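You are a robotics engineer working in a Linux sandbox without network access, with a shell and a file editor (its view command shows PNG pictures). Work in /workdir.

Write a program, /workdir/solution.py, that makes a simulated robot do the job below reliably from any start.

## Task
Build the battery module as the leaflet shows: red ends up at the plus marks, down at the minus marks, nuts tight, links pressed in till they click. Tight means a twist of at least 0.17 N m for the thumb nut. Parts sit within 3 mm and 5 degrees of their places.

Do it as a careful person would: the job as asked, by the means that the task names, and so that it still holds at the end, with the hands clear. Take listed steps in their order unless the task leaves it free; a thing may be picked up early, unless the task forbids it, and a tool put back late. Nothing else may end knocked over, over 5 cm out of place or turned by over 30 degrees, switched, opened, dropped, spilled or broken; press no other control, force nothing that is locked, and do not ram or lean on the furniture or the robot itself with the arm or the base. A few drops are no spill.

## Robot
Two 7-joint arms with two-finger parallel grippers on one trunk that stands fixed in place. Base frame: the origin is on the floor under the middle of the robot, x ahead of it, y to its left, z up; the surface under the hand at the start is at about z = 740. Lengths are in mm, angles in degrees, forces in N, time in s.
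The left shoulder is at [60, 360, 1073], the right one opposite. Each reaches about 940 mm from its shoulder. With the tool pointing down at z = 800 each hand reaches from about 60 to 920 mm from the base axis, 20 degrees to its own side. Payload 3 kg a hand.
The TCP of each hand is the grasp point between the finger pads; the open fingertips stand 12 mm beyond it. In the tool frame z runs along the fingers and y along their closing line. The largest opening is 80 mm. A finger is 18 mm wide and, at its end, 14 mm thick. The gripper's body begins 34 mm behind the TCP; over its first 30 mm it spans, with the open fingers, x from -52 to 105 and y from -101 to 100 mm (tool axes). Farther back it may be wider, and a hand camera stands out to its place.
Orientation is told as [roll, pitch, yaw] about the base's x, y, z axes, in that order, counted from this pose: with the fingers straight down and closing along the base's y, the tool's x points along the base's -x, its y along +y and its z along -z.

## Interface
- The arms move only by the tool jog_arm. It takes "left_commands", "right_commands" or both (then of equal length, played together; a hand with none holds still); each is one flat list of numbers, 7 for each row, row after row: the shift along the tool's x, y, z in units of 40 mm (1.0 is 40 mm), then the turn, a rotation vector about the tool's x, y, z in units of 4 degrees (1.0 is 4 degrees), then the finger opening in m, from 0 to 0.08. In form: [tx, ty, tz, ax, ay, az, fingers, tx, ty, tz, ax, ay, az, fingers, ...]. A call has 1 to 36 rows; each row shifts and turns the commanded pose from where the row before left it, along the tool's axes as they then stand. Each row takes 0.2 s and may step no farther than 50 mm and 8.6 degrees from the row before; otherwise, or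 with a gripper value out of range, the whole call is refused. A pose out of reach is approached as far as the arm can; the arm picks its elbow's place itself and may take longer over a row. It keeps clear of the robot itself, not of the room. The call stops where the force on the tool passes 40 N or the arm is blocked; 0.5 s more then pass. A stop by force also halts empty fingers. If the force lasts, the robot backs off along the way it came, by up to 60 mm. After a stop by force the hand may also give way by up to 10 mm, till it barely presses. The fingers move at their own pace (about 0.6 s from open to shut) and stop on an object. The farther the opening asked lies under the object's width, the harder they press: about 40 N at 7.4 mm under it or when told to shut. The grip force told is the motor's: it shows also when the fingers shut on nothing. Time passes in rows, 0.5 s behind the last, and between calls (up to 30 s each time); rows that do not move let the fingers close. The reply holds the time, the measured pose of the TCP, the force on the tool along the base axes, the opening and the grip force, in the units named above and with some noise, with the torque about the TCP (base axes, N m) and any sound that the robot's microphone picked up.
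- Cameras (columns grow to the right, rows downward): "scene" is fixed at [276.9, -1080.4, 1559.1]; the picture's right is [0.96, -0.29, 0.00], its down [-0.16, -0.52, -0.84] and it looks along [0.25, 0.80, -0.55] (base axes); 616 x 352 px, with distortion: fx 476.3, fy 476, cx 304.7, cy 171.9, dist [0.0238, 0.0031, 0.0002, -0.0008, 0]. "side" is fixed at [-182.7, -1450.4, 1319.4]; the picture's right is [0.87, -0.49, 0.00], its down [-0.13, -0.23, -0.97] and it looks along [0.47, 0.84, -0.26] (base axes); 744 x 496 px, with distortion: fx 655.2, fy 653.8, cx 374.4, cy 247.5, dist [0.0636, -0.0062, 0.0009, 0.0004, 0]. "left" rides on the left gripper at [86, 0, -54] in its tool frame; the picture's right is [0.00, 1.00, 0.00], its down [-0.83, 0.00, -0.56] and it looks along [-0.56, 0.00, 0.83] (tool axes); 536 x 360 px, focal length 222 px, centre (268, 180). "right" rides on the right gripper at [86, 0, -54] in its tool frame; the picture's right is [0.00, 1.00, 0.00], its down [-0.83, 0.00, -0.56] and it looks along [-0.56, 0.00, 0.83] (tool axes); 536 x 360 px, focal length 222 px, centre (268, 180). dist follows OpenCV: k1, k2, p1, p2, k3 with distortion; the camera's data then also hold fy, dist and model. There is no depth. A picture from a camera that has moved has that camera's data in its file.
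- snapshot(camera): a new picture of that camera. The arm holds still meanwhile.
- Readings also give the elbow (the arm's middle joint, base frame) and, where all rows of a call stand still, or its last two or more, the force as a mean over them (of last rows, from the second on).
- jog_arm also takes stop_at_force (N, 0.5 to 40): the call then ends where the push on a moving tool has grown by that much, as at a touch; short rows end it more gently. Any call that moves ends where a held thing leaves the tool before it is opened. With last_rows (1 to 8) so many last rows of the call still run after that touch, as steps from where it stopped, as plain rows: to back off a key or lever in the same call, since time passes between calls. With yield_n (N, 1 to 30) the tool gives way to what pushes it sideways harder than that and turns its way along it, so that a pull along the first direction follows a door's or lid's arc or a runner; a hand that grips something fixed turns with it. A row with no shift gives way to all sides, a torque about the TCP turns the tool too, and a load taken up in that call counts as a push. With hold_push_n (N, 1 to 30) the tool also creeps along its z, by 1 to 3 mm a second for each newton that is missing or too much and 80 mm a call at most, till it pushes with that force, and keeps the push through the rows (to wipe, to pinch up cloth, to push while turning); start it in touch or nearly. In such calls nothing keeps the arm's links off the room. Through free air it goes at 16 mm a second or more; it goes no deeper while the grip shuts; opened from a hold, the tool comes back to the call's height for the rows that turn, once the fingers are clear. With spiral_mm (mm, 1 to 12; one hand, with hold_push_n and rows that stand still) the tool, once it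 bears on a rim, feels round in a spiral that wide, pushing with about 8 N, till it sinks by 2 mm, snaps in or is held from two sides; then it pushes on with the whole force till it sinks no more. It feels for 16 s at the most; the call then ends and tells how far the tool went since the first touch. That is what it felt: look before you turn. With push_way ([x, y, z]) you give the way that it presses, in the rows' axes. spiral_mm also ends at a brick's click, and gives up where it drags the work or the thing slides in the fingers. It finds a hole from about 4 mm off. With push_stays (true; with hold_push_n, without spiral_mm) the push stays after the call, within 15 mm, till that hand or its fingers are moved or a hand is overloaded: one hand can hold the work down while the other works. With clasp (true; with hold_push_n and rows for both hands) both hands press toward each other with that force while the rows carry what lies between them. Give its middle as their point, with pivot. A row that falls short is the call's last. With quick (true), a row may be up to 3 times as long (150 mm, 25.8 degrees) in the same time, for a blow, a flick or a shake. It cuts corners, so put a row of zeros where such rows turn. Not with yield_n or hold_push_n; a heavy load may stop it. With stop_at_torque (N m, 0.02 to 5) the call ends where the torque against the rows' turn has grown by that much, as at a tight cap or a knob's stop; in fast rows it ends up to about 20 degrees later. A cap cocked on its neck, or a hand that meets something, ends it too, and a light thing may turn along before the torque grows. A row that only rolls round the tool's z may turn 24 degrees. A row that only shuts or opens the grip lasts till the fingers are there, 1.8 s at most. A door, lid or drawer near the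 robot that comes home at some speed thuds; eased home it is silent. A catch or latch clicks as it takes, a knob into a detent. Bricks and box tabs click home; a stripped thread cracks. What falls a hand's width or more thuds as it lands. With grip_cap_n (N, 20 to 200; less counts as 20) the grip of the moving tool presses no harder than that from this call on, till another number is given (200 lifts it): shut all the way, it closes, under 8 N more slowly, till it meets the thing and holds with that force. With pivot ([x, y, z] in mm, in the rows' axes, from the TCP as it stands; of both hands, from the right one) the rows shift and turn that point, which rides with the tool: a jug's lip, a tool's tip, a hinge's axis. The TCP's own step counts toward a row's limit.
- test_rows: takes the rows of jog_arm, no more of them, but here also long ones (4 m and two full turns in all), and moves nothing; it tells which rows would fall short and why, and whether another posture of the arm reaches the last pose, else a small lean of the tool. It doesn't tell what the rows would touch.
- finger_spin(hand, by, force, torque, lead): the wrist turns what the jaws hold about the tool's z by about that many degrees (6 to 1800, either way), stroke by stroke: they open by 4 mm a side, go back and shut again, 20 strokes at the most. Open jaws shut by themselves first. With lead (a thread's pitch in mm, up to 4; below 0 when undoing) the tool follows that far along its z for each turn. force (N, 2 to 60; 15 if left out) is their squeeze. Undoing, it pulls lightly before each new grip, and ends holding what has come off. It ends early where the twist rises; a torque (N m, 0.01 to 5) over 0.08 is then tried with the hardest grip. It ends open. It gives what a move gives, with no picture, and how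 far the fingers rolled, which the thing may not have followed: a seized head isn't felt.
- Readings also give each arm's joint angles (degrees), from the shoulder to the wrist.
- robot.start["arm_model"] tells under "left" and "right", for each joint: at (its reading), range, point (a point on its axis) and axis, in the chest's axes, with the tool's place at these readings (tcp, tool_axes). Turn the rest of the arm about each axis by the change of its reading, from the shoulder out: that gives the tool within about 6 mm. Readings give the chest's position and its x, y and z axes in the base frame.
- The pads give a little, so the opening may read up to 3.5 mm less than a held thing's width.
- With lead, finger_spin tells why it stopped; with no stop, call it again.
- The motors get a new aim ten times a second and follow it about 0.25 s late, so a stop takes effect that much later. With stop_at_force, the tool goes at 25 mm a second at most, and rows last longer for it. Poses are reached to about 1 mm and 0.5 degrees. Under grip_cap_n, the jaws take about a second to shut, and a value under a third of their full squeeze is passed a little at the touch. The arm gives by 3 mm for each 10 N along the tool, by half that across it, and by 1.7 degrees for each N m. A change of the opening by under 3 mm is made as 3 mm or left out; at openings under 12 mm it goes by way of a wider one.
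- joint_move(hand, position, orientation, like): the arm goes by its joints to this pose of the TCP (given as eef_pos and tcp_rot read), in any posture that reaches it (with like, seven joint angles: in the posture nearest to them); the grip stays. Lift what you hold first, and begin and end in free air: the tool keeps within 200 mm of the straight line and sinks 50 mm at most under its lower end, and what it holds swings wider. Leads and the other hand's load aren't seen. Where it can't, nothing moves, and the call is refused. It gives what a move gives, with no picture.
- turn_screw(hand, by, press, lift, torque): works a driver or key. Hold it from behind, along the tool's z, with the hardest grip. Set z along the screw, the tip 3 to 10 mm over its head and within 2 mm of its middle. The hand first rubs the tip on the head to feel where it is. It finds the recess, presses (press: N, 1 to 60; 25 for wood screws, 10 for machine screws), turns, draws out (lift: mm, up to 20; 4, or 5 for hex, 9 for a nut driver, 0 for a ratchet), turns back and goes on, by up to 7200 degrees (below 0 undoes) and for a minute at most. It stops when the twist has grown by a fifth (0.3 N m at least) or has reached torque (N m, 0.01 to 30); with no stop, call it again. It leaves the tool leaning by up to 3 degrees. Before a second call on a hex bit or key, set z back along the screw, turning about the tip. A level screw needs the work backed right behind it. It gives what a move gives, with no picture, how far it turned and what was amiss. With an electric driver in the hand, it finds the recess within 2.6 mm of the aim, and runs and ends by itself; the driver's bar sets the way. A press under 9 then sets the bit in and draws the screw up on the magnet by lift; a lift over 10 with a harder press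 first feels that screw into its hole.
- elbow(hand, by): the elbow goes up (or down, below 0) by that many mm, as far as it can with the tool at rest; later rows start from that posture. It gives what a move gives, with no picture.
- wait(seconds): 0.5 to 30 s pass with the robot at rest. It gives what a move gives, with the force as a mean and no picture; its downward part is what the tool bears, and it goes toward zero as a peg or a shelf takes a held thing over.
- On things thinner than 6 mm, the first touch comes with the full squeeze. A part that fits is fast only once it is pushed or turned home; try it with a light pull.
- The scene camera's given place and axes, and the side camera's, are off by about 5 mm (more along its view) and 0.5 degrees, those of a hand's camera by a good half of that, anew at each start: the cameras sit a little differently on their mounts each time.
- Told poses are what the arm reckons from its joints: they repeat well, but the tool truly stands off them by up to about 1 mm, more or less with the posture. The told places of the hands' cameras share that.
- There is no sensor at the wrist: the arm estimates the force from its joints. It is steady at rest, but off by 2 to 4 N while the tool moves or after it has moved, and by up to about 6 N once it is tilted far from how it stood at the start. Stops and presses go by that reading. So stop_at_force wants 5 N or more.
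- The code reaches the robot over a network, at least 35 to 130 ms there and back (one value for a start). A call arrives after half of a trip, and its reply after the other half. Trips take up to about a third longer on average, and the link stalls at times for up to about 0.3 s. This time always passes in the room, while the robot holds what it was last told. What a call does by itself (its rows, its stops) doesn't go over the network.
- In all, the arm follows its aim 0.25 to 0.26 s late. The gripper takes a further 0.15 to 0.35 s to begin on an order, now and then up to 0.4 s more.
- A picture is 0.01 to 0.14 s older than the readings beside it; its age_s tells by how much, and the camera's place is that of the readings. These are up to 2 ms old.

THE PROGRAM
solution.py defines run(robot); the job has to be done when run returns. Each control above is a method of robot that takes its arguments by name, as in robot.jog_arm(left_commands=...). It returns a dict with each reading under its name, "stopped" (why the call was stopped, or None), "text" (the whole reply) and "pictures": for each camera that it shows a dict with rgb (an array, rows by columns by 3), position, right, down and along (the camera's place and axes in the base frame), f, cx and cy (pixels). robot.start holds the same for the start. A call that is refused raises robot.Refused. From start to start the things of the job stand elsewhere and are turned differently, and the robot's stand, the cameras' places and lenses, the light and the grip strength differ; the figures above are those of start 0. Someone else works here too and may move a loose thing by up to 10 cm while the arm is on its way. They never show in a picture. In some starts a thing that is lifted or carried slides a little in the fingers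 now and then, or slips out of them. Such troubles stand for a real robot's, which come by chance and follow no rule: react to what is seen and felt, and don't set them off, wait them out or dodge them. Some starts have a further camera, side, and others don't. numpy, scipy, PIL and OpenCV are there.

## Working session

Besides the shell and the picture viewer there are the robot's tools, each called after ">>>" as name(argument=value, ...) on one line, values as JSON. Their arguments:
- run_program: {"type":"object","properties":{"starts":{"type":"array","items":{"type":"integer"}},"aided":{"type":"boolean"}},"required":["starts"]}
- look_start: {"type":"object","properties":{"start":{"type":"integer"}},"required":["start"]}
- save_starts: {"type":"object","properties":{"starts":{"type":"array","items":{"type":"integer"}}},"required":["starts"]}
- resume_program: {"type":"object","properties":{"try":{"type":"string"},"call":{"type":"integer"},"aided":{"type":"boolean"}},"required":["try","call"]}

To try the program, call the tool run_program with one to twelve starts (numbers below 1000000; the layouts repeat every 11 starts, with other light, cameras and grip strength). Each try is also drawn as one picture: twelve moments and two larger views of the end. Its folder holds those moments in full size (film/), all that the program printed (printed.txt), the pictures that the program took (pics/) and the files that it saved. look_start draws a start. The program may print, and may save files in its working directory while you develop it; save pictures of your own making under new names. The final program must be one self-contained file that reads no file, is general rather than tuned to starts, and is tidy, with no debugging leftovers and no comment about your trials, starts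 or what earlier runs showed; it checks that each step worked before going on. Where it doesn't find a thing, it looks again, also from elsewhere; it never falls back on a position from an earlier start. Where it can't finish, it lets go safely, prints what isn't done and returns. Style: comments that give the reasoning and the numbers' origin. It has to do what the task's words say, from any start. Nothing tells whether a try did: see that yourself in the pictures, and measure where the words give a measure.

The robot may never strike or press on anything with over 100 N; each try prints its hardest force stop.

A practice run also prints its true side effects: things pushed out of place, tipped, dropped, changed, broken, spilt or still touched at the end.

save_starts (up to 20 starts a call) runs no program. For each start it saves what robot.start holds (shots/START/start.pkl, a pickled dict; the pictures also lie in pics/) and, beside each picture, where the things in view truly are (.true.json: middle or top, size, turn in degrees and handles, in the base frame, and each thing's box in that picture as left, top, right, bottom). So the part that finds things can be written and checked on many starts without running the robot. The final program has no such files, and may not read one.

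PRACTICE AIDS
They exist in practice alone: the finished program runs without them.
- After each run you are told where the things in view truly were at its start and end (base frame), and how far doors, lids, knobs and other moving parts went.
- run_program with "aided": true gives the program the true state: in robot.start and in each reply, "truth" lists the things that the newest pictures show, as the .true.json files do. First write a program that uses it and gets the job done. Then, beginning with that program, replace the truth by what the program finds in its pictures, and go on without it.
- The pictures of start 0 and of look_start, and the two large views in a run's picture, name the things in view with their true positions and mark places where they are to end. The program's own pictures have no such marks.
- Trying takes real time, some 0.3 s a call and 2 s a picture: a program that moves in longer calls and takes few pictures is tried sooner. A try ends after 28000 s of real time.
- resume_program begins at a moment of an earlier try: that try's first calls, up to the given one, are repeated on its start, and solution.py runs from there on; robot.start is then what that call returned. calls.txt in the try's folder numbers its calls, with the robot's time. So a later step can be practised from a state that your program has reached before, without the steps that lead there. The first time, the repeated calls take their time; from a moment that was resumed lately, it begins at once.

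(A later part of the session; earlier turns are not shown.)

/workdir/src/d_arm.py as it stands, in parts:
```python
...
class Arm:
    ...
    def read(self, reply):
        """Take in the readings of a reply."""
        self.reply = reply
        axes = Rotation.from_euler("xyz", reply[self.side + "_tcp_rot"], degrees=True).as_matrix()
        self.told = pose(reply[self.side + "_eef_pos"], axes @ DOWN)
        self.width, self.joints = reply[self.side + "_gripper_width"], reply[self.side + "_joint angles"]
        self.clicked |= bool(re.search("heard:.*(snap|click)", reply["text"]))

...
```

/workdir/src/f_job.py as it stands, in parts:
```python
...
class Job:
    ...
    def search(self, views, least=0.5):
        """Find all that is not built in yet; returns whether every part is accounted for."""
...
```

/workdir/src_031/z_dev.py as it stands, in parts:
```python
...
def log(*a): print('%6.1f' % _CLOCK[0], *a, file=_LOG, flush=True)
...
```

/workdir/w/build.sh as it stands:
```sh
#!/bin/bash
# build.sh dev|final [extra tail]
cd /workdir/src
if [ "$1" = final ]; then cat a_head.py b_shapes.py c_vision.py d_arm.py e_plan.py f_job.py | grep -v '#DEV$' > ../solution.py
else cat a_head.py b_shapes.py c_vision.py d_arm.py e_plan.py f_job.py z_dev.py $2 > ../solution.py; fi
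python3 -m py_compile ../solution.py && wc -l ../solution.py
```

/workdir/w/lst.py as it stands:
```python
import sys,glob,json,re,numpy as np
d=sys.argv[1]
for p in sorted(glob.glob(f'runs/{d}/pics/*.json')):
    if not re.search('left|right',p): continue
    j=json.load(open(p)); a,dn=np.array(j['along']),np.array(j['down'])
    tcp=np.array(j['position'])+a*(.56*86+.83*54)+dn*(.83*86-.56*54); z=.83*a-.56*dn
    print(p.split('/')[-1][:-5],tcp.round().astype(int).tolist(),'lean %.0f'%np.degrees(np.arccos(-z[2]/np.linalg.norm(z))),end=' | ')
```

```bash
cd /workdir; cat > solution.py <<'E'
def run(robot):
    print(" | ".join(l for l in robot.start["text"].split("\n") if not l.startswith(("chest",))))
E
python w/lst.py 032_start1001 | tr '|' '\n' | sed -n 17,24p; python w/lst.py 032_start10019 | tr '|' '\n' | grep -E '^ ?(3[6-9]|4[0-3])'; grep -c spiral runs/033_*/log.txt; grep -h -B3 -A8 '  spiral' runs/033_*/log.txt | cut -c1-250 | head -60
```

```text
 096_right [807, -190, 800] lean 9 
 114_right [814, -242, 801] lean 9 
 122_right [710, -379, 795] lean 9 
 134_right [789, 35, 848] lean 21 
 142_right [720, -36, 849] lean 21 
 154_right [719, -33, 862] lean 22 
 163_left [818, 129, 850] lean 18 
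 171_left [720, -86, 851] lean 18 
 360_left [655, 392, 800] lean 15 
 368_left [661, 406, 825] lean 75 
 378_left [701, 279, 853] lean 0 
 386_left [670, -12, 849] lean 0 
 394_left [670, -12, 861] lean 0 
 400_left [659, 401, 850] lean 6 
 409_left [673, -64, 849] lean 6 
 421_left [671, -61, 864] lean 6 
 426_left [486, -19, 799] lean 0 
 433_left [671, 1, 876] lean 0 
runs/033_start1001/log.txt:8
runs/033_start10019/log.txt:8
runs/033_start21001/log.txt:10
runs/033_start22003/log.txt:4
runs/033_start23005/log.txt:4
runs/033_start24007/log.txt:6
runs/033_start25009/log.txt:6
runs/033_start26011/log.txt:6
runs/033_start27013/log.txt:4
runs/033_start5009/log.txt:2
 341.5   fit_in cell 4 left 15.8 [-0.16 -0.39] 
 349.0     TEXT jog_arm right joints allow a turn about the tool's z of: [210.0, -170.0] | the right tool went since the first touch: [-3.0, -2.4, 0.6] | stopped in row 4 (right hand): it sank and bears again, or is held from two sides; the commanded
 349.0     go r [ 717.4 -115.5  818.7] [-1. -0. 90.] miss [ -2.8  -2.3 -15.2   0.2  -1.2   0.1] w 20.5 F [ 1. -2.  2.] j [-20, 45, -59] {'hold_push_n': 10, 'push_way': [-0.0017453283658983088, 0.0017453257076118658, 0.9999969538288953], 'spiral_mm': 
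 349.0   spiral cell 4 left 0.6 [-2.96 -2.69] right joints allow a turn about the tool's z of: [210.0, -170.0] | the right tool went since the first touch: [-3.0, -2.4, 0.6] | stopped in row 4 (right hand): it sank and bears again, or is held fro
 349.0 MARK call 210
 350.8     go r [ 717.4 -115.5  818.7] [-1. -0. 90.] miss [0. 0. 0. 0. 0. 0.] w 29.4 F [ 1. -2.  1.] j [-20, 45, -59]   
 351.8     go r [ 716.9 -115.3  838.1] [-1. -0. 90.] miss [-0.5  0.2 -0.6 -0.  -0.   0. ] w 29.4 F [ 1. -3. -2.] j [-19, 46, -59]   
 352.8     go r [ 717.5 -115.7  864.3] [-1. -0. 90.] miss [ 0.4 -0.3  0.9  0.  -0.1 -0. ] w 29.4 F [-0. -3. -0.] j [-18, 49, -60]   
 352.8   check#30 cell q 0.70 [ 721.5 -112.9  790. ] tilt 178.1 yaw 90.0 moved [ 1.1 -0.4  1. ]
 352.8 MARK call 214
 355.1     TEXT elbow right hand out of reach, approached as far as the arm can: row 1
 355.1     elbow right [13.4, 40.4, 8.4, 91.4, -7.7, 47.4, -65.5] [317.1, -287.1, 1261.1] [0.1 0.1 0.3 0.1 0.1 0. ]
--
 385.3   fit_in cell 6 left 17.4 [ 0.41 -0.2 ] 
 390.3     TEXT jog_arm left joints allow a turn about the tool's z of: [200.0, -150.0] | the left tool went since the first touch: [0.3, -1.3, -17.3] | stopped in row 4 (left hand): it sank and bears again, or is held from two sides; the commanded p
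 390.3     go l [ 720.5 -164.9  817.6] [  0. -20. -60.] miss [  0.4  -1.5 -17.7  -0.9  -0.6   0. ] w 20.5 F [-0. -0.  1.] j [-32, 43, -14] {'hold_push_n': 10, 'push_way': [0.3255681544571567, -0.004950701063773405, 0.9455056146646291], 'spiral_mm': 4
 390.3   spiral cell 6 left -0.2 [ 0.81 -1.7 ] left joints allow a turn about the tool's z of: [200.0, -150.0] | the left tool went since the first touch: [0.3, -1.3, -17.3] | stopped in row 4 (left hand): it sank and bears again, or is held from 
 390.3 MARK call 234
 391.7     go l [ 720.5 -164.9  817.6] [  0. -20. -60.] miss [0. 0. 0. 0. 0. 0.] w 29.4 F [-1. -0.  1.] j [-32, 43, -14]   
 392.7     go l [ 721.2 -165.   837.1] [  0. -20. -60.] miss [ 0.7 -0.1 -0.5  0.   0.1 -0. ] w 29.4 F [ 1.  0. -1.] j [-31, 44, -13]   
 393.7     go l [ 720.3 -165.2  862.2] [  0. -20. -60.] miss [-0.5 -0.2 -0.1 -0.  -0.1  0. ] w 29.4 F [-1.  0. -0.] j [-31, 46, -13]   
 393.7   check#33 cell q 0.79 [ 720.5 -164.3  788.5] tilt 179.8 yaw 90.0 moved [ 0.1  0.2 -0.5]
 393.7 MARK call 238
 395.4     TEXT elbow left hand out of reach, approached as far as the arm can: row 1
 395.4     elbow left [29.2, 63.8, 14.7, 56.1, -6.8, 42.6, -22.2] [328.1, 186.1, 1141.0] [ 0.3 -0.2  0.6 -0.1  0.  -0. ]
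--
 665.5   fit_in left thumb nut left 15.8 [-0.41  0.48] 
 668.0     TEXT jog_arm right joints allow a turn about the tool's z of: [190.0, -170.0] | the right tool went since the first touch: [-0.1, -0.7, -10.3] | stopped in row 4 (right hand): it sank and bears again, or is held from two sides; the command
 668.0     go r [720.3  -1.6 852.3] [ 0. -0. 90.] miss [  0.3  -0.8 -10.6   0.3   0.4  -0.1] w 23.8 F [-0. -1.  2.] j [-16, 57, -54] {'hold_push_n': 10, 'push_way': [-0.001745328365898309, 0.0017453257076118658, 0.9999969538288953], 'spiral_mm': 4} s
 668.0   spiral left thumb nut left 5.2 [-0.11 -0.32] right joints allow a turn about the tool's z of: [190.0, -170.0] | the right tool went since the first touch: [-0.1, -0.7, -10.3] | stopped in row 4 (right hand): it sank and bears again, or is he
 668.0 MARK call 315
 720.1     TEXT finger_spin fingers rolled: 750.0 | strokes: 6
 720.1   spun [720.2   -1.35 851.13] 59.70314167001092
 720.9     go r [719.9  -1.  851. ] [-0.  0. 60.] miss [-0.5  0.5 -0.1 -0.1 -0.  -0. ] w 37.8 F [-0. -2.  0.] j [-12, 56, -26]   
 773.6     TEXT finger_spin fingers rolled: 750.0 | strokes: 6
 773.6   spun [719.7   -1.75 848.73] 29.199389127008374
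 774.4     go r [721.   -1.1 848.9] [-0.  0. 29.] miss [ 0.6  0.4  0.2 -0.5  0.2  0. ] w 37.8 F [-1.  0. -0.] j [-7, 57, 3]   
 834.0     TEXT finger_spin fingers rolled: 678.0 | strokes: 7 | stopped: the twist at the wrist rose to the torque asked for
--
 911.0   fit_in link 1-2 left 2.5 [-0.29  1.42] 
 918.0     TEXT jog_arm right joints allow a turn about the tool's z of: [200.0, -170.0] | the right tool went since the first touch: [-0.4, -0.1, 0.4] | stopped in row 4 (right hand): it sank and bears again, or is held from two sides; the commanded
 918.0     go r [719.8 -46.6 847.1] [-1. -1. 90.] miss [-0.3 -0.4 -1.4  0.5 -1.2 -0.2] w 14.2 F [-1.  0.  2.] j [-13, 51, -58] {'hold_push_n': 10, 'push_way': [0.0017453283658983088, -0.003490646098658944, 0.9999923845803572], 'spiral_mm': 4} stopped
 918.0   spiral link 1-2 left 1.1 [-0.59  1.02] right joints allow a turn about the tool's z of: [200.0, -170.0] | the right tool went since the first touch: [-0.4, -0.1, 0.4] | stopped in row 4 (right hand): it sank and bears again, or is held fro
 918.0 MARK call 371
 919.6     TEXT jog_arm right joints allow a turn about the tool's z of: [200.0, -170.0]
 919.6     go r [719.9 -46.5 846.6] [-1. -0. 90.] miss [ 0.1  0.1 -0.5 -0.1  0.   0.1] w 14.2 F [-5. -2. 13.] j [-13, 51, -58] {'hold_push_n': 14, 'push_way': [0.010471784116245792, 0.017451449510765216, 0.9997928728728744]}  
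 919.6   pushed 14 left 0.60 False
 921.0     TEXT jog_arm right joints allow a turn about the tool's z of: [200.0, -170.0] | heard: snap
 921.0     go r [719.6 -46.4 845.5] [-1. -0. 90.] miss [-0.3  0.1 -1.1  0.  -0.  -0.1] w 14.2 F [-9. -4. 21.] j [-13, 51, -58] {'hold_push_n': 21, 'push_way': [0.008726535498373935, 0.01745174190312354, 0.9998096240198642]}  ['heard: snap']
 921.0   pushed 21 left -0.50 True
 922.4     TEXT jog_arm right joints allow a turn about the tool's z of: [200.0, -170.0]
--
 177.3   fit_in cell 1 left 16.7 [0.28 0.07] 
 180.5     TEXT jog_arm right joints allow a turn about the tool's z of: [200.0, -170.0] | the right tool went since the first touch: [-0.2, -1.2, -17.0] | stopped in row 4 (right hand): it sank and bears again, or is held from two sides; the command
 180.5     go r [670.2  65.3 818.3] [  0. -13.  90.] miss [ -0.1  -1.  -17.2   0.4   0.4   0.6] w 20.3 F [-0. -3.  1.] j [4, 40, -62] {'hold_push_n': 10, 'push_way': [0.21132479645538865, 0.005117714270736623, 0.9774024961108561], 'spiral_mm': 4} sto
 180.5   spiral cell 1 left -0.5 [ 0.18 -0.93] right joints allow a turn about the tool's z of: [200.0, -170.0] | the right tool went since the first touch: [-0.2, -1.2, -17.0] | stopped in row 4 (right hand): it sank and bears again, or is held f
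 180.5 MARK call 104
 182.0     go r [670.2  65.4 818.2] [  0. -13.  90.] miss [ 0.   0.1 -0.1  0.   0.   0. ] w 29.3 F [-0. -2.  0.] j [4, 40, -62]   
 183.0     go r [669.7  65.1 838. ] [  0. -13.  90.] miss [-0.5 -0.2 -0.3 -0.   0.  -0. ] w 29.3 F [-0. -1.  0.] j [4, 42, -62]   
 184.1     go r [669.8  65.5 863.5] [  0. -13.  90.] miss [-0.1  0.3  0.4 -0.   0.  -0. ] w 29.3 F [ 0. -1. -1.] j [4, 44, -61]   
```

>>> resume_program(try="032_start1001", call=122, aided=true)

```text
start 1001: the program ran to its end; ended at 225 s after 0 calls; force stops 0; side effects: cm cell4 is still touched; picture: runs/034_start1001/film.png
truly, at the start (base frame, mm): lithium cell middle [820.0, 248.0, 775.0], turned 160.0 degrees; lithium cell middle [818.0, 129.0, 775.0], turned 54.0 degrees; lithium cell middle [640.0, 93.0, 780.0], turned -90.0 degrees; lithium cell middle [750.0, 177.0, 780.0], turned -90.0 degrees; lithium cell middle [789.0, 35.0, 775.0], turned -61.0 degrees; lithium cell middle [750.0, 93.0, 780.0], turned -90.0 degrees; top frame middle [534.0, -29.0, 747.0], turned 40.0 degrees; thumb nut middle [575.0, -384.0, 748.0], turned -82.0 degrees; thumb nut middle [813.0, -242.0, 748.0], turned -20.0 degrees; cell link middle [652.0, -283.0, 748.0], turned -161.0 degrees; cell link middle [723.0, -274.0, 748.0], turned -18.0 degrees; cell link middle [821.0, -191.0, 748.0], turned 180.0 degrees
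truly, at the end (base frame, mm): lithium cell middle [820.0, 248.0, 775.0], turned 160.0 degrees; lithium cell middle [818.0, 129.0, 775.0], turned 54.0 degrees; lithium cell middle [640.0, 93.0, 780.0], turned -90.0 degrees; lithium cell middle [750.0, 177.0, 780.0], turned -90.0 degrees; lithium cell middle [719.0, -33.0, 790.0], turned -17.0 degrees; lithium cell middle [750.0, 93.0, 780.0], turned -90.0 degrees; top frame middle [534.0, -29.0, 747.0], turned 40.0 degrees; thumb nut middle [575.0, -384.0, 748.0], turned -82.0 degrees; thumb nut middle [711.0, -380.0, 748.0], turned 55.0 degrees; cell link middle [652.0, -283.0, 748.0], turned -161.0 degrees; cell link middle [723.0, -274.0, 748.0], turned -18.0 degrees; cell link middle [591.0, -139.0, 748.0], turned 29.0 degrees; leaflet middle [964.0, -49.0, 873.0], turned -88.0 degrees
clock: 225.3 | left_eef_pos: [400.0, 430.1, 1050.1] | left_tcp_rot: [-0.1, 0.2, 0.0] | left_ft_force: [0.4, -0.3, -0.7] | left_mean force: [0.21, 0.37, -0.43] | left_moment: [-0.05, -0.03, 0.07] | left_gripper_width: 80.0 | left_finger_force: 0.0 | left_joint angles: [-11.1, -34.9, -0.5, 155.1, -0.3, 60.0, -11.4] | left_elbow: [-51.0, 338.8, 1379.0] | right_eef_pos: [718.6, -33.3, 817.7] | right_tcp_rot: [-0.9, -21.5, 105.7] | right_ft_force: [3.8, 0.0, 4.9] | right_mean force: [0.23, -4.02, 6.84] | right_moment: [0.46, -0.12, 0.12] | right_gripper_width: 20.3 | right_finger_force: 31.8 | right_joint angles: [7.9, 52.3, 19.2, 82.2, 8.9, 44.9, -92.1] | right_elbow: [351.0, -291.8, 1204.1] | right joints allow a turn about the tool's z of: [230.0, -140.0] | the right tool went since the first touch: [-2.4, 2.6, 0.0]
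```

```bash
cd /workdir; cat > solution.py <<'E'
def run(robot):
    print(" | ".join(l for l in robot.start["text"].split("\n") if not l.startswith(("chest", "left_j", "right_j", "left_el", "right_el"))))
E
```

```text
(no output)
```

>>> resume_program(try="032_start1001", call=127, aided=true)

```text
start 1001: the program ran to its end; ended at 232 s after 0 calls; force stops 0; side effects: none; picture: runs/035_start1001/film.png
truly, at the start (base frame, mm): lithium cell middle [820.0, 248.0, 775.0], turned 160.0 degrees; lithium cell middle [818.0, 129.0, 775.0], turned 54.0 degrees; lithium cell middle [640.0, 93.0, 780.0], turned -90.0 degrees; lithium cell middle [750.0, 177.0, 780.0], turned -90.0 degrees; lithium cell middle [789.0, 35.0, 775.0], turned -61.0 degrees; lithium cell middle [750.0, 93.0, 780.0], turned -90.0 degrees; top frame middle [534.0, -29.0, 747.0], turned 40.0 degrees; thumb nut middle [575.0, -384.0, 748.0], turned -82.0 degrees; thumb nut middle [813.0, -242.0, 748.0], turned -20.0 degrees; cell link middle [652.0, -283.0, 748.0], turned -161.0 degrees; cell link middle [723.0, -274.0, 748.0], turned -18.0 degrees; cell link middle [821.0, -191.0, 748.0], turned 180.0 degrees
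truly, at the end (base frame, mm): lithium cell middle [820.0, 248.0, 775.0], turned 160.0 degrees; lithium cell middle [818.0, 129.0, 775.0], turned 54.0 degrees; lithium cell middle [640.0, 93.0, 780.0], turned -90.0 degrees; lithium cell middle [750.0, 177.0, 780.0], turned -90.0 degrees; lithium cell middle [720.0, -35.0, 789.0], turned -17.0 degrees; lithium cell middle [750.0, 93.0, 780.0], turned -90.0 degrees; top frame middle [534.0, -29.0, 747.0], turned 40.0 degrees; thumb nut middle [575.0, -384.0, 748.0], turned -82.0 degrees; thumb nut middle [711.0, -380.0, 748.0], turned 55.0 degrees; cell link middle [652.0, -283.0, 748.0], turned -161.0 degrees; cell link middle [723.0, -274.0, 748.0], turned -18.0 degrees; cell link middle [591.0, -139.0, 748.0], turned 29.0 degrees; leaflet middle [964.0, -49.0, 873.0], turned -88.0 degrees
clock: 231.7 | left_eef_pos: [400.1, 430.1, 1050.1] | left_tcp_rot: [-0.1, 0.2, 0.0] | left_ft_force: [0.5, 0.2, -1.1] | left_moment: [-0.12, -0.09, 0.02] | left_gripper_width: 80.0 | left_finger_force: 0.0 | right_eef_pos: [718.8, -33.3, 862.7] | right_tcp_rot: [-0.9, -21.6, 106.0] | right_ft_force: [0.5, -3.3, -1.6] | right_moment: [0.37, 0.17, 0.03] | right_gripper_width: 29.4 | right_finger_force: 0.1 | right joints allow a turn about the tool's z of: [230.0, -140.0]
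```

>>> resume_program(try="032_start10019", call=375, aided=true)

```text
start 10019: the program ran to its end; ended at 634 s after 0 calls; force stops 0; side effects: none; picture: runs/036_start10019/film.png
truly, at the start (base frame, mm): lithium cell middle [753.0, -6.0, 775.0], turned -2.0 degrees; lithium cell middle [584.0, 77.0, 775.0], turned 101.0 degrees; lithium cell middle [590.0, 193.0, 780.0], turned -90.0 degrees; lithium cell middle [700.0, 277.0, 780.0], turned -90.0 degrees; lithium cell middle [414.0, 210.0, 775.0], turned -47.0 degrees; lithium cell middle [700.0, 193.0, 780.0], turned -90.0 degrees; top frame middle [486.0, -19.0, 747.0], turned 104.0 degrees; thumb nut middle [447.0, -174.0, 748.0], turned -41.0 degrees; thumb nut middle [757.0, -336.0, 748.0], turned -152.0 degrees; cell link middle [595.0, -256.0, 748.0], turned 54.0 degrees; cell link middle [632.0, -174.0, 748.0], turned -153.0 degrees; cell link middle [754.0, -146.0, 748.0], turned 156.0 degrees; leaflet middle [922.0, -82.0, 873.0], turned -98.0 degrees
truly, at the end (base frame, mm): 
clock: 633.5 | left_eef_pos: [670.3, -61.3, 864.1] | left_tcp_rot: [0.3, -6.3, -91.1] | left_ft_force: [0.6, -0.7, 1.1] | left_moment: [0.16, 0.09, -0.19] | left_gripper_width: 29.3 | left_finger_force: 0.0 | right_eef_pos: [399.9, -429.7, 1050.0] | right_tcp_rot: [-0.3, -0.1, -0.1] | right_ft_force: [1.0, -0.5, 0.5] | right_moment: [0.07, 0.19, 0.04] | right_gripper_width: 79.7 | right_finger_force: 0.1 | left joints allow a turn about the tool's z of: [170.0, -190.0]
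```

```bash
cd /workdir; python - <<'E'
import glob,re,numpy as np
rows=[]
for f in sorted(glob.glob('runs/0[23][0-9]_*/log.txt')):
    if int(f[5:8])<25: continue
    L=open(f).read().split('\n')
    for i,l in enumerate(L):
        m=re.search(r' F \[([^\]]*)\]',l)
        if m:
            F=np.array([float(x) for x in m.group(1).split()]); n=np.linalg.norm(F)
            if n>28: rows.append((n,f[5:-8],l[:210]))
    for i,l in enumerate(L):
        if 'stops so far' in l: print('STOP',f,i,l[:250]); break
for r in sorted(rows,reverse=True)[:25]: print('%.0f'%r[0],r[1],r[2])
E
```

```text
STOP runs/029_start72/log.txt 129  151.8     TEXT jog_arm right joints allow a turn about the tool's z of: [130.0, -240.0] | stops so far: 1, the hardest at 40 N | stopped in row 3 (right hand): the force on the tool passed its limit at 40 N (the readings are from after the stop); th
34 027_start57 1501.0     go l [720.8  -0.4 846.4] [  0.  -3. -90.] miss [ 0.   0.   0.   0.  -0.1  0. ] w 14.3 F [-15.   8.  29.] j [-17, 54, -54] {'hold_push_n': 30, 'push_way': [0.05233595624294382, -0.0017429364540309834,
32 027_start57 1343.6     go l [720.4  -0.6 848.1] [  1.  -3. -91.] miss [ 0.1  0.  -0.1  0.1 -0.1  0. ] w 14.3 F [-11.   3.  30.] j [-9, 52, -58] {'hold_push_n': 30, 'push_way': [0.054078812984775286, -0.015684332328302675, 
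32 026_start57 1343.7     go l [720.4  -0.6 848.1] [  1.  -3. -91.] miss [ 0.1  0.  -0.1  0.1 -0.1  0. ] w 14.3 F [-11.   3.  30.] j [-9, 52, -58] {'hold_push_n': 30, 'push_way': [0.054078812984775286, -0.015684332328302675, 
32 025_start57 1343.7     go l [720.4  -0.6 848. ] [  1.  -3. -91.] miss [ 0.1  0.  -0.1  0.1 -0.1  0. ] w 14.3 F [-11.   3.  30.] j [-9, 52, -58] {'hold_push_n': 30, 'push_way': [0.054078812984775286, -0.015684332328302675, 
31 026_start57 1353.8     go l [720.6  -0.9 846.8] [  1.  -3. -91.] miss [ 0.2 -0.1 -0.3 -0.1 -0.1 -0.1] w 14.3 F [-10.   4.  29.] j [-9, 52, -58] {'hold_push_n': 30, 'push_way': [0.05756402695956728, -0.019165609519649348, 0
30 033_start27013 1245.0     go r [769.1 -51.8 848. ] [  0. -21.  90.] miss [-0.3  0.  -0.8  0.1 -0.  -0. ] w 14.1 F [-14.  -3.  26.] j [24, 49, -85] {'hold_push_n': 26, 'push_way': [0.3599968081200512, -0.0, 0.9329535348254892]
30 027_start57 1499.6     go l [720.8  -0.4 846.4] [  0.  -3. -90.] miss [ 0.1  0.   0.   0.  -0.1  0. ] w 14.3 F [-13.   6.  26.] j [-17, 54, -54] {'hold_push_n': 26, 'push_way': [0.05233595624294382, -6.938893903907228e-18,
29 026_start57 1342.3     go l [720.3  -0.6 848.2] [  1.  -3. -91.] miss [ 0.  -0.1  0.   0.1 -0.   0. ] w 14.3 F [-10.   3.  27.] j [-9, 52, -58] {'hold_push_n': 26, 'push_way': [0.055821504993163795, -0.0156828259000631, 0.
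29 025_start57 1342.3     go l [720.3  -0.6 848.1] [  1.  -3. -91.] miss [ 0.  -0.1  0.   0.1 -0.   0. ] w 14.3 F [-10.   3.  27.] j [-9, 52, -58] {'hold_push_n': 26, 'push_way': [0.055821504993163795, -0.0156828259000631, 0.
29 030_start74 1104.9     go r [769.6 -51.  845.6] [-0.  0. 90.] miss [-0.1 -0.4 -0.8 -0.  -0.1  0. ] w 14.2 F [-12.  -8.  25.] j [-31, 64, -54] {'hold_push_n': 26, 'push_way': [-0.0, -0.0, 1.0]}  ['heard: snap']
28 025_start58 1493.3     go r [769.5   0.8 846.1] [ 0. -4. 90.] miss [-0.4  0.2 -0.6  0.1 -0.  -0. ] w 14.3 F [-13.  -8.  24.] j [-3, 63, -63] {'hold_push_n': 26, 'push_way': [0.06104853953485688, 6.938893903907228e-18, 0.99
28 025_start56 1407.7     go l [669.   49.8 845.9] [  0.   3. -90.] miss [-0.2 -0.2 -1.  -0.1 -0.   0. ] w 14.2 F [-12.   6.  25.] j [4, 48, -65] {'hold_push_n': 26, 'push_way': [-0.05059294007671332, 3.469446951953614e-18, 0
28 033_start23005  911.0     go l [670.1  -0.8 845.9] [ -0.   0. -90.] miss [-0.1  0.4 -0.9 -0.2 -0.1 -0. ] w 14.3 F [-14.   8.  23.] j [-3, 49, -58] {'hold_push_n': 21, 'push_way': [-0.005235963831419581, 0.005235892058122897, 
```

```bash
cd /workdir; sed -n 118,136p runs/029_start72/log.txt | cut -c1-260
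```

```text
 136.5     TEXT joint_move 
 136.5   move right top frame pick [ 756.3 -238.6  767. ] lean 0 yaw 0 open 80 -> table [ 763.7 -358.4  767. ] lean 0 yaw 0
 137.4     TEXT elbow right hand out of reach, approached as far as the arm can: row 1
 137.4     elbow right [-11.0, -35.2, -0.5, 155.3, -0.6, 59.7, -11.1] [-53.0, -339.0, 1379.0] [-0.1  0.5  0.8  0.   0.   0. ]
 138.3     go r [ 420.4 -422.7 1040.4] [0. 0. 0.] miss [-0.6  0.7  0.9  0.3  0.2 -0. ] w 79.9 F [ 0. -0.  1.] j [0, 57, -10]   
 143.7     go r [ 756.5 -238.9  812.8] [-0. -0. -0.] miss [ 0.2 -0.3  0.9 -0.1 -0.3 -0.1] w 79.9 F [ 0. -0.  1.] j [-6, 45, 13]   
 143.7   close#13 top frame q 0.93 [ 756.  -192.5  747.5] tilt 0.3 yaw 93.5 moved [-0.2  0.1  0. ]
 145.2     go r [ 755.8 -238.2  813. ] [ 0.  0. -0.] miss [-0.2  0.3  1.   0.3 -0.  -0.1] w 79.9 F [0. 0. 0.] j [-6, 46, 13]   
 147.3     go r [ 756.6 -238.4  775.6] [ 0.  0. -0.] miss [ 0.6  0.1  0.6  0.3 -0.  -0.1] w 79.9 F [ 1. -0.  0.] j [-6, 43, 13] {'stop_at_force': 10}  
 149.3     go r [ 756.6 -237.4  768. ] [-0.  0.  0.] miss [ 0.6  1.1  4.  -0.1 -0.   0.1] w 79.9 F [2. 0. 0.] j [-6, 43, 14] {'stop_at_force': 6} stopped in row 6 (right hand): the force on the tool changed by as muc 
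 150.7     TEXT jog_arm right joints allow a turn about the tool's z of: [130.0, -240.0]
 150.7     go r [ 756.7 -238.2  767.9] [-0. -0.  0.] miss [ 0.1 -0.8 -0.1  0.  -0.1 -0.1] w 79.9 F [-0.  1.  9.] j [-6, 42, 13] {'hold_push_n': 8, 'push_way': [2.117582368135751e-22, 0.0017453283658983088, 0.9999984769132877]}  
 151.8     TEXT jog_arm right joints allow a turn about the tool's z of: [130.0, -240.0] | stops so far: 1, the hardest at 40 N | stopped in row 3 (right hand): the force on the tool passed its limit at 40 N (the readings are from after the stop); the commande
 151.8     go r [ 758.2 -244.7  768.1] [-0.  0.  0.] miss [ -6.1 113.4   0.2  -0.1   0.1  -0. ] w 79.9 F [ 1. -0.  2.] j [-6, 43, 13] {'hold_push_n': 8, 'push_way': [0.0017453283658983088, 0.0017453257076118663, 0.9999969538288952]} stopped in row 3 (right han
 152.7     go r [ 757.5 -244.1  813. ] [-0.  0.  0.] miss [-0.7  0.6 -0.1  0.   0.   0. ] w 79.9 F [3. 0. 0.] j [-6, 46, 13]   
 152.7 MARK call 82
 152.7   move right top frame pick [ 757.5 -245.   767.1] lean 0 yaw 0 open 80 -> table [ 762.5 -324.9  767.1] lean 0 yaw 0
 183.7     TEXT elbow right hand out of reach, approached as far as the arm can: row 1 | stops so far: 1, the hardest at 40 N
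 183.7     elbow right [4.8, 47.1, 5.6, 87.3, -6.0, 45.9, 12.8] [346.1, -327.9, 1228.0] [-0.4  0.3 -0.4  0.   0.   0. ]
```

>>> resume_program(try="032_start1001", call=341, aided=true)

```text
start 1001: the program ran to its end; ended at 887 s after 0 calls; force stops 0; side effects: none; picture: runs/037_start1001/film.png
truly, at the start (base frame, mm): lithium cell middle [820.0, 248.0, 775.0], turned 160.0 degrees; lithium cell middle [818.0, 129.0, 775.0], turned 54.0 degrees; lithium cell middle [640.0, 93.0, 780.0], turned -90.0 degrees; lithium cell middle [750.0, 177.0, 780.0], turned -90.0 degrees; lithium cell middle [789.0, 35.0, 775.0], turned -61.0 degrees; lithium cell middle [750.0, 93.0, 780.0], turned -90.0 degrees; top frame middle [534.0, -29.0, 747.0], turned 40.0 degrees; thumb nut middle [575.0, -384.0, 748.0], turned -82.0 degrees; thumb nut middle [813.0, -242.0, 748.0], turned -20.0 degrees; cell link middle [652.0, -283.0, 748.0], turned -161.0 degrees; cell link middle [723.0, -274.0, 748.0], turned -18.0 degrees; cell link middle [821.0, -191.0, 748.0], turned 180.0 degrees
truly, at the end (base frame, mm): 
clock: 887.4 | left_eef_pos: [400.3, 430.2, 1050.0] | left_tcp_rot: [-0.2, -0.1, 0.3] | left_ft_force: [0.3, 0.7, 1.0] | left_moment: [-0.01, -0.12, -0.17] | left_gripper_width: 29.4 | left_finger_force: 0.0 | right_eef_pos: [719.9, -2.5, 886.9] | right_tcp_rot: [0.2, -0.1, 76.0] | right_ft_force: [1.0, -1.7, 0.3] | right_moment: [0.25, 0.15, 0.02] | right_gripper_width: 35.7 | right_finger_force: 0.1 | right joints allow a turn about the tool's z of: [180.0, -180.0]
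```

```bash
cd /workdir; w/build.sh dev
```

```text
1888 ../solution.py
```

>>> run_program(starts=[30001,31003,32005,33007,34009,35011,36013,37015,38017,39019,40021], aided=true)

```text
start 30001: the program ran to its end; ended at 1169 s after 522 calls; force stops 0; side effects: none; picture: runs/038_start30001/film.png
truly, at the start (base frame, mm): lithium cell middle [761.0, 28.0, 775.0], turned 56.0 degrees; lithium cell middle [524.0, 124.0, 775.0], turned 104.0 degrees; lithium cell middle [590.0, 193.0, 780.0], turned -90.0 degrees; lithium cell middle [700.0, 277.0, 780.0], turned -90.0 degrees; lithium cell middle [761.0, 137.0, 775.0], turned -43.0 degrees; lithium cell middle [700.0, 193.0, 780.0], turned -90.0 degrees; top frame middle [500.0, -53.0, 747.0], turned -128.0 degrees; thumb nut middle [715.0, -323.0, 748.0], turned -179.0 degrees; thumb nut middle [767.0, -218.0, 748.0], turned 53.0 degrees; cell link middle [471.0, -191.0, 748.0], turned -103.0 degrees; cell link middle [625.0, -209.0, 751.0], turned -110.0 degrees; cell link middle [712.0, -162.0, 748.0], turned 97.0 degrees
truly, at the end (base frame, mm): lithium cell middle [670.0, 65.0, 789.0], turned 119.0 degrees; lithium cell middle [670.0, -39.0, 789.0], turned 114.0 degrees; lithium cell middle [670.0, -13.0, 789.0], turned -90.0 degrees; lithium cell middle [670.0, -65.0, 789.0], turned -90.0 degrees; lithium cell middle [670.0, 13.0, 789.0], turned -108.0 degrees; lithium cell middle [670.0, 40.0, 789.0], turned 169.0 degrees; top frame middle [670.0, 0.0, 823.0], turned -90.0 degrees; thumb nut middle [670.0, 98.0, 839.0], turned 149.0 degrees; thumb nut middle [670.0, -98.0, 839.0], turned 21.0 degrees; cell link middle [670.0, 0.0, 836.0], turned -90.0 degrees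; cell link middle [670.0, 52.0, 836.0], turned -90.0 degrees; cell link middle [670.0, -52.0, 836.0], turned -90.0 degrees
cell 2: the cell slipped out of the fingers
top frame: the top frame slipped out of the fingers
The battery module is built.

start 31003: the program ran to its end; ended at 1128 s after 503 calls; force stops 0; side effects: none; picture: runs/038_start31003/film.png
truly, at the start (base frame, mm): lithium cell middle [638.0, 202.0, 775.0], turned -38.0 degrees; lithium cell middle [760.0, 213.0, 775.0], turned 88.0 degrees; lithium cell middle [690.0, 243.0, 780.0], turned -90.0 degrees; lithium cell middle [800.0, 327.0, 780.0], turned -90.0 degrees; lithium cell middle [857.0, 149.0, 775.0], turned 112.0 degrees; lithium cell middle [800.0, 243.0, 780.0], turned -90.0 degrees; top frame middle [607.0, 12.0, 747.0], turned -47.0 degrees; thumb nut middle [731.0, -284.0, 748.0], turned 115.0 degrees; thumb nut middle [855.0, -208.0, 748.0], turned 53.0 degrees; cell link middle [572.0, -146.0, 748.0], turned 159.0 degrees; cell link middle [767.0, -117.0, 748.0], turned -167.0 degrees; cell link middle [859.0, -1.0, 748.0], turned 73.0 degrees
truly, at the end (base frame, mm): lithium cell middle [770.0, 11.0, 789.0], turned 12.0 degrees; lithium cell middle [770.0, 63.0, 789.0], turned 159.0 degrees; lithium cell middle [770.0, 37.0, 789.0], turned -82.0 degrees; lithium cell middle [770.0, -15.0, 789.0], turned -90.0 degrees; lithium cell middle [770.0, 115.0, 789.0], turned 172.0 degrees; lithium cell middle [770.0, 89.0, 789.0], turned -132.0 degrees; top frame middle [770.0, 50.0, 823.0], turned -90.0 degrees; thumb nut middle [770.0, 148.0, 839.0], turned 12.0 degrees; thumb nut middle [770.0, -48.0, 839.0], turned 99.0 degrees;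 cell link middle [770.0, 50.0, 836.0], turned -90.0 degrees; cell link middle [770.0, 102.0, 836.0], turned 90.0 degrees; cell link middle [770.0, -2.0, 836.0], turned -90.0 degrees
The battery module is built.

start 32005: the program ran to its end; ended at 1139 s after 493 calls; force stops 0; side effects: none; picture: runs/038_start32005/film.png
truly, at the start (base frame, mm): lithium cell middle [496.0, -121.0, 775.0], turned -82.0 degrees; lithium cell middle [801.0, 97.0, 775.0], turned 43.0 degrees; lithium cell middle [590.0, 93.0, 780.0], turned -90.0 degrees; lithium cell middle [700.0, 177.0, 780.0], turned -90.0 degrees; lithium cell middle [553.0, 41.0, 775.0], turned -167.0 degrees; lithium cell middle [700.0, 93.0, 780.0], turned -90.0 degrees; top frame middle [756.0, -192.0, 747.0], turned 94.0 degrees; thumb nut middle [447.0, -261.0, 748.0], turned 93.0 degrees; thumb nut middle [589.0, -376.0, 748.0], turned -87.0 degrees; cell link middle [469.0, -196.0, 748.0], turned 159.0 degrees; cell link middle [667.0, -321.0, 748.0], turned 166.0 degrees; cell link middle [609.0, -255.0, 748.0], turned -62.0 degrees; leaflet middle [904.0, -161.0, 873.0], turned -93.0 degrees
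truly, at the end (base frame, mm): lithium cell middle [670.0, -139.0, 789.0], turned 8.0 degrees; lithium cell middle [670.0, -35.0, 789.0], turned 88.0 degrees; lithium cell middle [670.0, -113.0, 789.0], turned 0.0 degrees; lithium cell middle [670.0, -165.0, 789.0], turned 149.0 degrees; lithium cell middle [670.0, -87.0, 789.0], turned -107.0 degrees; lithium cell middle [670.0, -61.0, 789.0], turned 165.0 degrees; top frame middle [670.0, -100.0, 823.0], turned 90.0 degrees; thumb nut middle [670.0, -2.0, 839.0], turned 58.0 degrees; thumb nut middle [670.0, -198.0, 839.0], turned -116.0 degrees; cell link middle [670.0, -100.0, 836.0], turned -90.0 degrees; cell link middle [670.0, -152.0, 836.0], turned -90.0 degrees; cell link middle [670.0, -48.0, 836.0], turned 90.0 degrees
The battery module is built.

start 33007: the program ran to its end; ended at 1028 s after 460 calls; force stops 0; side effects: none; picture: runs/038_start33007/film.png
truly, at the start (base frame, mm): lithium cell middle [769.0, 44.0, 775.0], turned -156.0 degrees; lithium cell middle [488.0, 55.0, 775.0], turned -154.0 degrees; lithium cell middle [590.0, 93.0, 780.0], turned -90.0 degrees; lithium cell middle [700.0, 177.0, 780.0], turned -90.0 degrees; lithium cell middle [750.0, -65.0, 775.0], turned 117.0 degrees; lithium cell middle [700.0, 93.0, 780.0], turned -90.0 degrees; top frame middle [463.0, -93.0, 747.0], turned -83.0 degrees; thumb nut middle [599.0, -379.0, 748.0], turned 17.0 degrees; thumb nut middle [781.0, -369.0, 748.0], turned 98.0 degrees; cell link middle [482.0, -313.0, 748.0], turned -176.0 degrees; cell link middle [580.0, -218.0, 748.0], turned 25.0 degrees; cell link middle [759.0, -119.0, 748.0], turned -153.0 degrees
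truly, at the end (base frame, mm): lithium cell middle [670.0, -87.0, 789.0], turned 144.0 degrees; lithium cell middle [670.0, -139.0, 789.0], turned -64.0 degrees; lithium cell middle [670.0, -113.0, 789.0], turned 0.0 degrees; lithium cell middle [670.0, -165.0, 789.0], turned 150.0 degrees; lithium cell middle [670.0, -35.0, 789.0], turned 117.0 degrees; lithium cell middle [670.0, -61.0, 789.0], turned 165.0 degrees; top frame middle [670.0, -100.0, 823.0], turned -90.0 degrees; thumb nut middle [670.0, -198.0, 839.0], turned -17.0 degrees; thumb nut middle [670.0, -2.0, 839.0], turned 67.0 degrees; cell link middle [670.0, -100.0, 836.0], turned -90.0 degrees; cell link middle [670.0, -48.0, 836.0], turned 90.0 degrees; cell link middle [670.0, -152.0, 836.0], turned -90.0 degrees
The battery module is built.

start 34009: the program ran to its end; ended at 1160 s after 497 calls; force stops 0; side effects: none; picture: runs/038_start34009/film.png
truly, at the start (base frame, mm): lithium cell middle [865.0, 114.0, 775.0], turned -84.0 degrees; lithium cell middle [603.0, 282.0, 775.0], turned -114.0 degrees; lithium cell middle [690.0, 193.0, 780.0], turned -90.0 degrees; lithium cell middle [800.0, 277.0, 780.0], turned -90.0 degrees; lithium cell middle [949.0, 277.0, 775.0], turned 59.0 degrees; lithium cell middle [800.0, 193.0, 780.0], turned -90.0 degrees; top frame middle [599.0, 80.0, 747.0], turned 110.0 degrees; thumb nut middle [758.0, -338.0, 748.0], turned 41.0 degrees; thumb nut middle [633.0, -324.0, 748.0], turned -77.0 degrees; cell link middle [649.0, -92.0, 748.0], turned 74.0 degrees; cell link middle [705.0, -185.0, 748.0], turned -100.0 degrees; cell link middle [869.0, -163.0, 748.0], turned -49.0 degrees
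truly, at the end (base frame, mm): lithium cell middle [770.0, 65.0, 789.0], turned -23.0 degrees; lithium cell middle [770.0, 13.0, 789.0], turned -37.0 degrees; lithium cell middle [770.0, -13.0, 789.0], turned -87.0 degrees; lithium cell middle [770.0, -65.0, 789.0], turned -75.0 degrees; lithium cell middle [770.0, -39.0, 789.0], turned 62.0 degrees; lithium cell middle [770.0, 39.0, 789.0], turned 169.0 degrees; top frame middle [770.0, 0.0, 823.0], turned 90.0 degrees; thumb nut middle [770.0, -98.0, 839.0], turned 103.0 degrees; thumb nut middle [770.0, 98.0, 839.0], turned -130.0 degrees; cell link middle [770.0, 0.0, 836.0], turned -90.0 degrees; cell link middle [770.0, -52.0, 836.0], turned 90.0 degrees; cell link middle [770.0, 52.0, 836.0], turned -90.0 degrees
The battery module is built.

start 35011: the program ran to its end; ended at 1114 s after 498 calls; force stops 0; side effects: none; picture: runs/038_start35011/film.png
truly, at the start (base frame, mm): lithium cell middle [753.0, -6.0, 775.0], turned -2.0 degrees; lithium cell middle [584.0, 77.0, 775.0], turned 101.0 degrees; lithium cell middle [590.0, 193.0, 780.0], turned -90.0 degrees; lithium cell middle [700.0, 277.0, 780.0], turned -90.0 degrees; lithium cell middle [414.0, 210.0, 775.0], turned -47.0 degrees; lithium cell middle [700.0, 193.0, 780.0], turned -90.0 degrees; top frame middle [486.0, -19.0, 747.0], turned 104.0 degrees; thumb nut middle [447.0, -174.0, 748.0], turned -41.0 degrees; thumb nut middle [757.0, -336.0, 748.0], turned -152.0 degrees; cell link middle [595.0, -256.0, 748.0], turned 54.0 degrees; cell link middle [632.0, -174.0, 748.0], turned -153.0 degrees; cell link middle [754.0, -146.0, 748.0], turned 156.0 degrees
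truly, at the end (base frame, mm): lithium cell middle [670.0, 66.0, 789.0], turned 87.0 degrees; lithium cell middle [670.0, 13.0, 789.0], turned 26.0 degrees; lithium cell middle [670.0, -13.0, 789.0], turned -90.0 degrees; lithium cell middle [670.0, -65.0, 789.0], turned -82.0 degrees; lithium cell middle [670.0, -39.0, 789.0], turned -40.0 degrees; lithium cell middle [670.0, 39.0, 789.0], turned -104.0 degrees; top frame middle [670.0, 0.0, 823.0], turned 90.0 degrees; thumb nut middle [670.0, -98.0, 839.0], turned 19.0 degrees; thumb nut middle [670.0, 98.0, 839.0], turned -165.0 degrees; cell link middle [670.0, 0.0, 836.0], turned -90.0 degrees; cell link middle [670.0, 52.0, 836.0], turned -90.0 degrees; cell link middle [670.0, -52.0, 836.0], turned -90.0 degrees
link 5-6: the link slipped out of the fingers
The battery module is built.

start 36013: the program ran to its end; ended at 1197 s after 558 calls; force stops 0; side effects: none; picture: runs/038_start36013/film.png
truly, at the start (base frame, mm): lithium cell middle [859.0, 186.0, 775.0], turned 21.0 degrees; lithium cell middle [583.0, 335.0, 775.0], turned 177.0 degrees; lithium cell middle [690.0, 243.0, 780.0], turned -90.0 degrees; lithium cell middle [800.0, 327.0, 780.0], turned -90.0 degrees; lithium cell middle [747.0, 254.0, 775.0], turned -78.0 degrees; lithium cell middle [800.0, 243.0, 780.0], turned -90.0 degrees; top frame middle [509.0, 87.0, 747.0], turned -41.0 degrees; thumb nut middle [625.0, -251.0, 748.0], turned -166.0 degrees; thumb nut middle [770.0, -172.0, 748.0], turned -131.0 degrees; cell link middle [540.0, -75.0, 748.0], turned -10.0 degrees; cell link middle [678.0, -164.0, 748.0], turned 157.0 degrees; cell link middle [709.0, -101.0, 748.0], turned -21.0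 degrees
truly, at the end (base frame, mm): 
top frame: the top frame slipped out of the fingers
The battery module is built.

start 37015: the program ran to its end; ended at 1469 s after 722 calls; force stops 0; side effects: none; picture: runs/038_start37015/film.png
truly, at the start (base frame, mm): lithium cell middle [820.0, 248.0, 775.0], turned 160.0 degrees; lithium cell middle [818.0, 129.0, 775.0], turned 54.0 degrees; lithium cell middle [640.0, 93.0, 780.0], turned -90.0 degrees; lithium cell middle [750.0, 177.0, 780.0], turned -90.0 degrees; lithium cell middle [789.0, 35.0, 775.0], turned -61.0 degrees; lithium cell middle [750.0, 93.0, 780.0], turned -90.0 degrees; top frame middle [534.0, -29.0, 747.0], turned 40.0 degrees; thumb nut middle [575.0, -384.0, 748.0], turned -82.0 degrees; thumb nut middle [813.0, -242.0, 748.0], turned -20.0 degrees; cell link middle [652.0, -283.0, 748.0], turned -161.0 degrees; cell link middle [723.0, -274.0, 748.0], turned -18.0 degrees; cell link middle [821.0, -191.0, 748.0], turned 180.0 degrees
truly, at the end (base frame, mm): 
cell 6: the cell slipped out of the fingers
cell 6: the cell slipped out of the fingers
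cell 6: the cell slipped out of the fingers
The battery module is built.

start 38017: the program ran to its end; ended at 916 s after 410 calls; force stops 0; side effects: none; picture: runs/038_start38017/film.png
truly, at the start (base frame, mm): lithium cell middle [444.0, 225.0, 775.0], turned 97.0 degrees; lithium cell middle [586.0, 53.0, 775.0], turned 142.0 degrees; lithium cell middle [590.0, 243.0, 780.0], turned -90.0 degrees; lithium cell middle [700.0, 327.0, 780.0], turned -90.0 degrees; lithium cell middle [560.0, 399.0, 775.0], turned 75.0 degrees; lithium cell middle [700.0, 243.0, 780.0], turned -90.0 degrees; top frame middle [472.0, 162.0, 747.0], turned -7.0 degrees; thumb nut middle [555.0, -235.0, 748.0], turned 19.0 degrees; thumb nut middle [486.0, -241.0, 748.0], turned -80.0 degrees; cell link middle [488.0, 56.0, 748.0], turned 12.0 degrees; cell link middle [552.0, -82.0, 748.0], turned -110.0 degrees; cell link middle [664.0, -170.0, 751.0], turned -62.0 degrees; leaflet middle [874.0, -62.0, 873.0], turned -96.0 degrees
truly, at the end (base frame, mm): lithium cell middle [670.0, 63.0, 789.0], turned 112.0 degrees; lithium cell middle [670.0, 115.0, 789.0], turned 142.0 degrees; lithium cell middle [670.0, 37.0, 789.0], turned -90.0 degrees; lithium cell middle [670.0, -15.0, 789.0], turned -90.0 degrees; lithium cell middle [670.0, 11.0, 789.0], turned 75.0 degrees; lithium cell middle [670.0, 89.0, 789.0], turned -120.0 degrees; top frame middle [671.0, 50.0, 823.0], turned -90.0 degrees; thumb nut middle [670.0, -48.0, 839.0], turned 80.0 degrees; thumb nut middle [670.0, 148.0, 839.0], turned -113.0 degrees; cell link middle [671.0, -2.0, 836.0], turned -90.0 degrees; cell link middle [671.0, 50.0, 836.0], turned -90.0 degrees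; cell link middle [671.0, 102.0, 836.0], turned -90.0 degrees
The battery module is built.

start 39019: the program ran to its end; ended at 1367 s after 626 calls; force stops 0; side effects: none; picture: runs/038_start39019/film.png
truly, at the start (base frame, mm): lithium cell middle [579.0, 183.0, 775.0], turned -20.0 degrees; lithium cell middle [647.0, 139.0, 775.0], turned -34.0 degrees; lithium cell middle [640.0, 243.0, 780.0], turned -90.0 degrees; lithium cell middle [750.0, 327.0, 780.0], turned -90.0 degrees; lithium cell middle [695.0, 213.0, 775.0], turned -22.0 degrees; lithium cell middle [750.0, 243.0, 780.0], turned -90.0 degrees; top frame middle [476.0, 92.0, 747.0], turned -168.0 degrees; thumb nut middle [752.0, -302.0, 748.0], turned 124.0 degrees; thumb nut middle [720.0, -195.0, 748.0], turned -142.0 degrees; cell link middle [628.0, 13.0, 748.0], turned -98.0 degrees; cell link middle [649.0, -118.0, 748.0], turned 46.0 degrees; cell link middle [729.0, -127.0, 748.0], turned 108.0 degrees; leaflet middle [956.0, -22.0, 873.0], turned -79.0 degrees
truly, at the end (base frame, mm): 
cell 2: the cell slipped out of the fingers
cell 2: the fingers missed the cell
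The battery module is built.

start 40021: the program ran to its end; ended at 1078 s after 485 calls; force stops 0; side effects: none; picture: runs/038_start40021/film.png
truly, at the start (base frame, mm): lithium cell middle [667.0, 102.0, 775.0], turned 161.0 degrees; lithium cell middle [777.0, 340.0, 775.0], turned 9.0 degrees; lithium cell middle [690.0, 193.0, 780.0], turned -90.0 degrees; lithium cell middle [800.0, 277.0, 780.0], turned -90.0 degrees; lithium cell middle [901.0, 383.0, 775.0], turned 152.0 degrees; lithium cell middle [800.0, 193.0, 780.0], turned -90.0 degrees; top frame middle [557.0, 83.0, 747.0], turned 77.0 degrees; thumb nut middle [574.0, -153.0, 748.0], turned 107.0 degrees; thumb nut middle [757.0, -268.0, 748.0], turned 12.0 degrees; cell link middle [673.0, -133.0, 748.0], turned 39.0 degrees; cell link middle [669.0, -57.0, 748.0], turned -179.0 degrees; cell link middle [754.0, -160.0, 748.0], turned -153.0 degrees
truly, at the end (base frame, mm): lithium cell middle [770.0, 65.0, 789.0], turned 101.0 degrees; lithium cell middle [770.0, 14.0, 789.0], turned 81.0 degrees; lithium cell middle [770.0, -13.0, 789.0], turned -90.0 degrees; lithium cell middle [770.0, -65.0, 789.0], turned -66.0 degrees; lithium cell middle [770.0, -39.0, 789.0], turned 110.0 degrees; lithium cell middle [770.0, 39.0, 789.0], turned -135.0 degrees; top frame middle [771.0, 0.0, 823.0], turned 90.0 degrees; thumb nut middle [770.0, 98.0, 839.0], turned -17.0 degrees; thumb nut middle [770.0, -98.0, 839.0], turned 71.0 degrees; cell link middle [771.0, -52.0, 836.0], turned 90.0 degrees; cell link middle [771.0, 52.0, 836.0], turned 90.0 degrees; cell link middle [771.0, 0.0, 836.0], turned -90.0 degrees
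The battery module is built.
```

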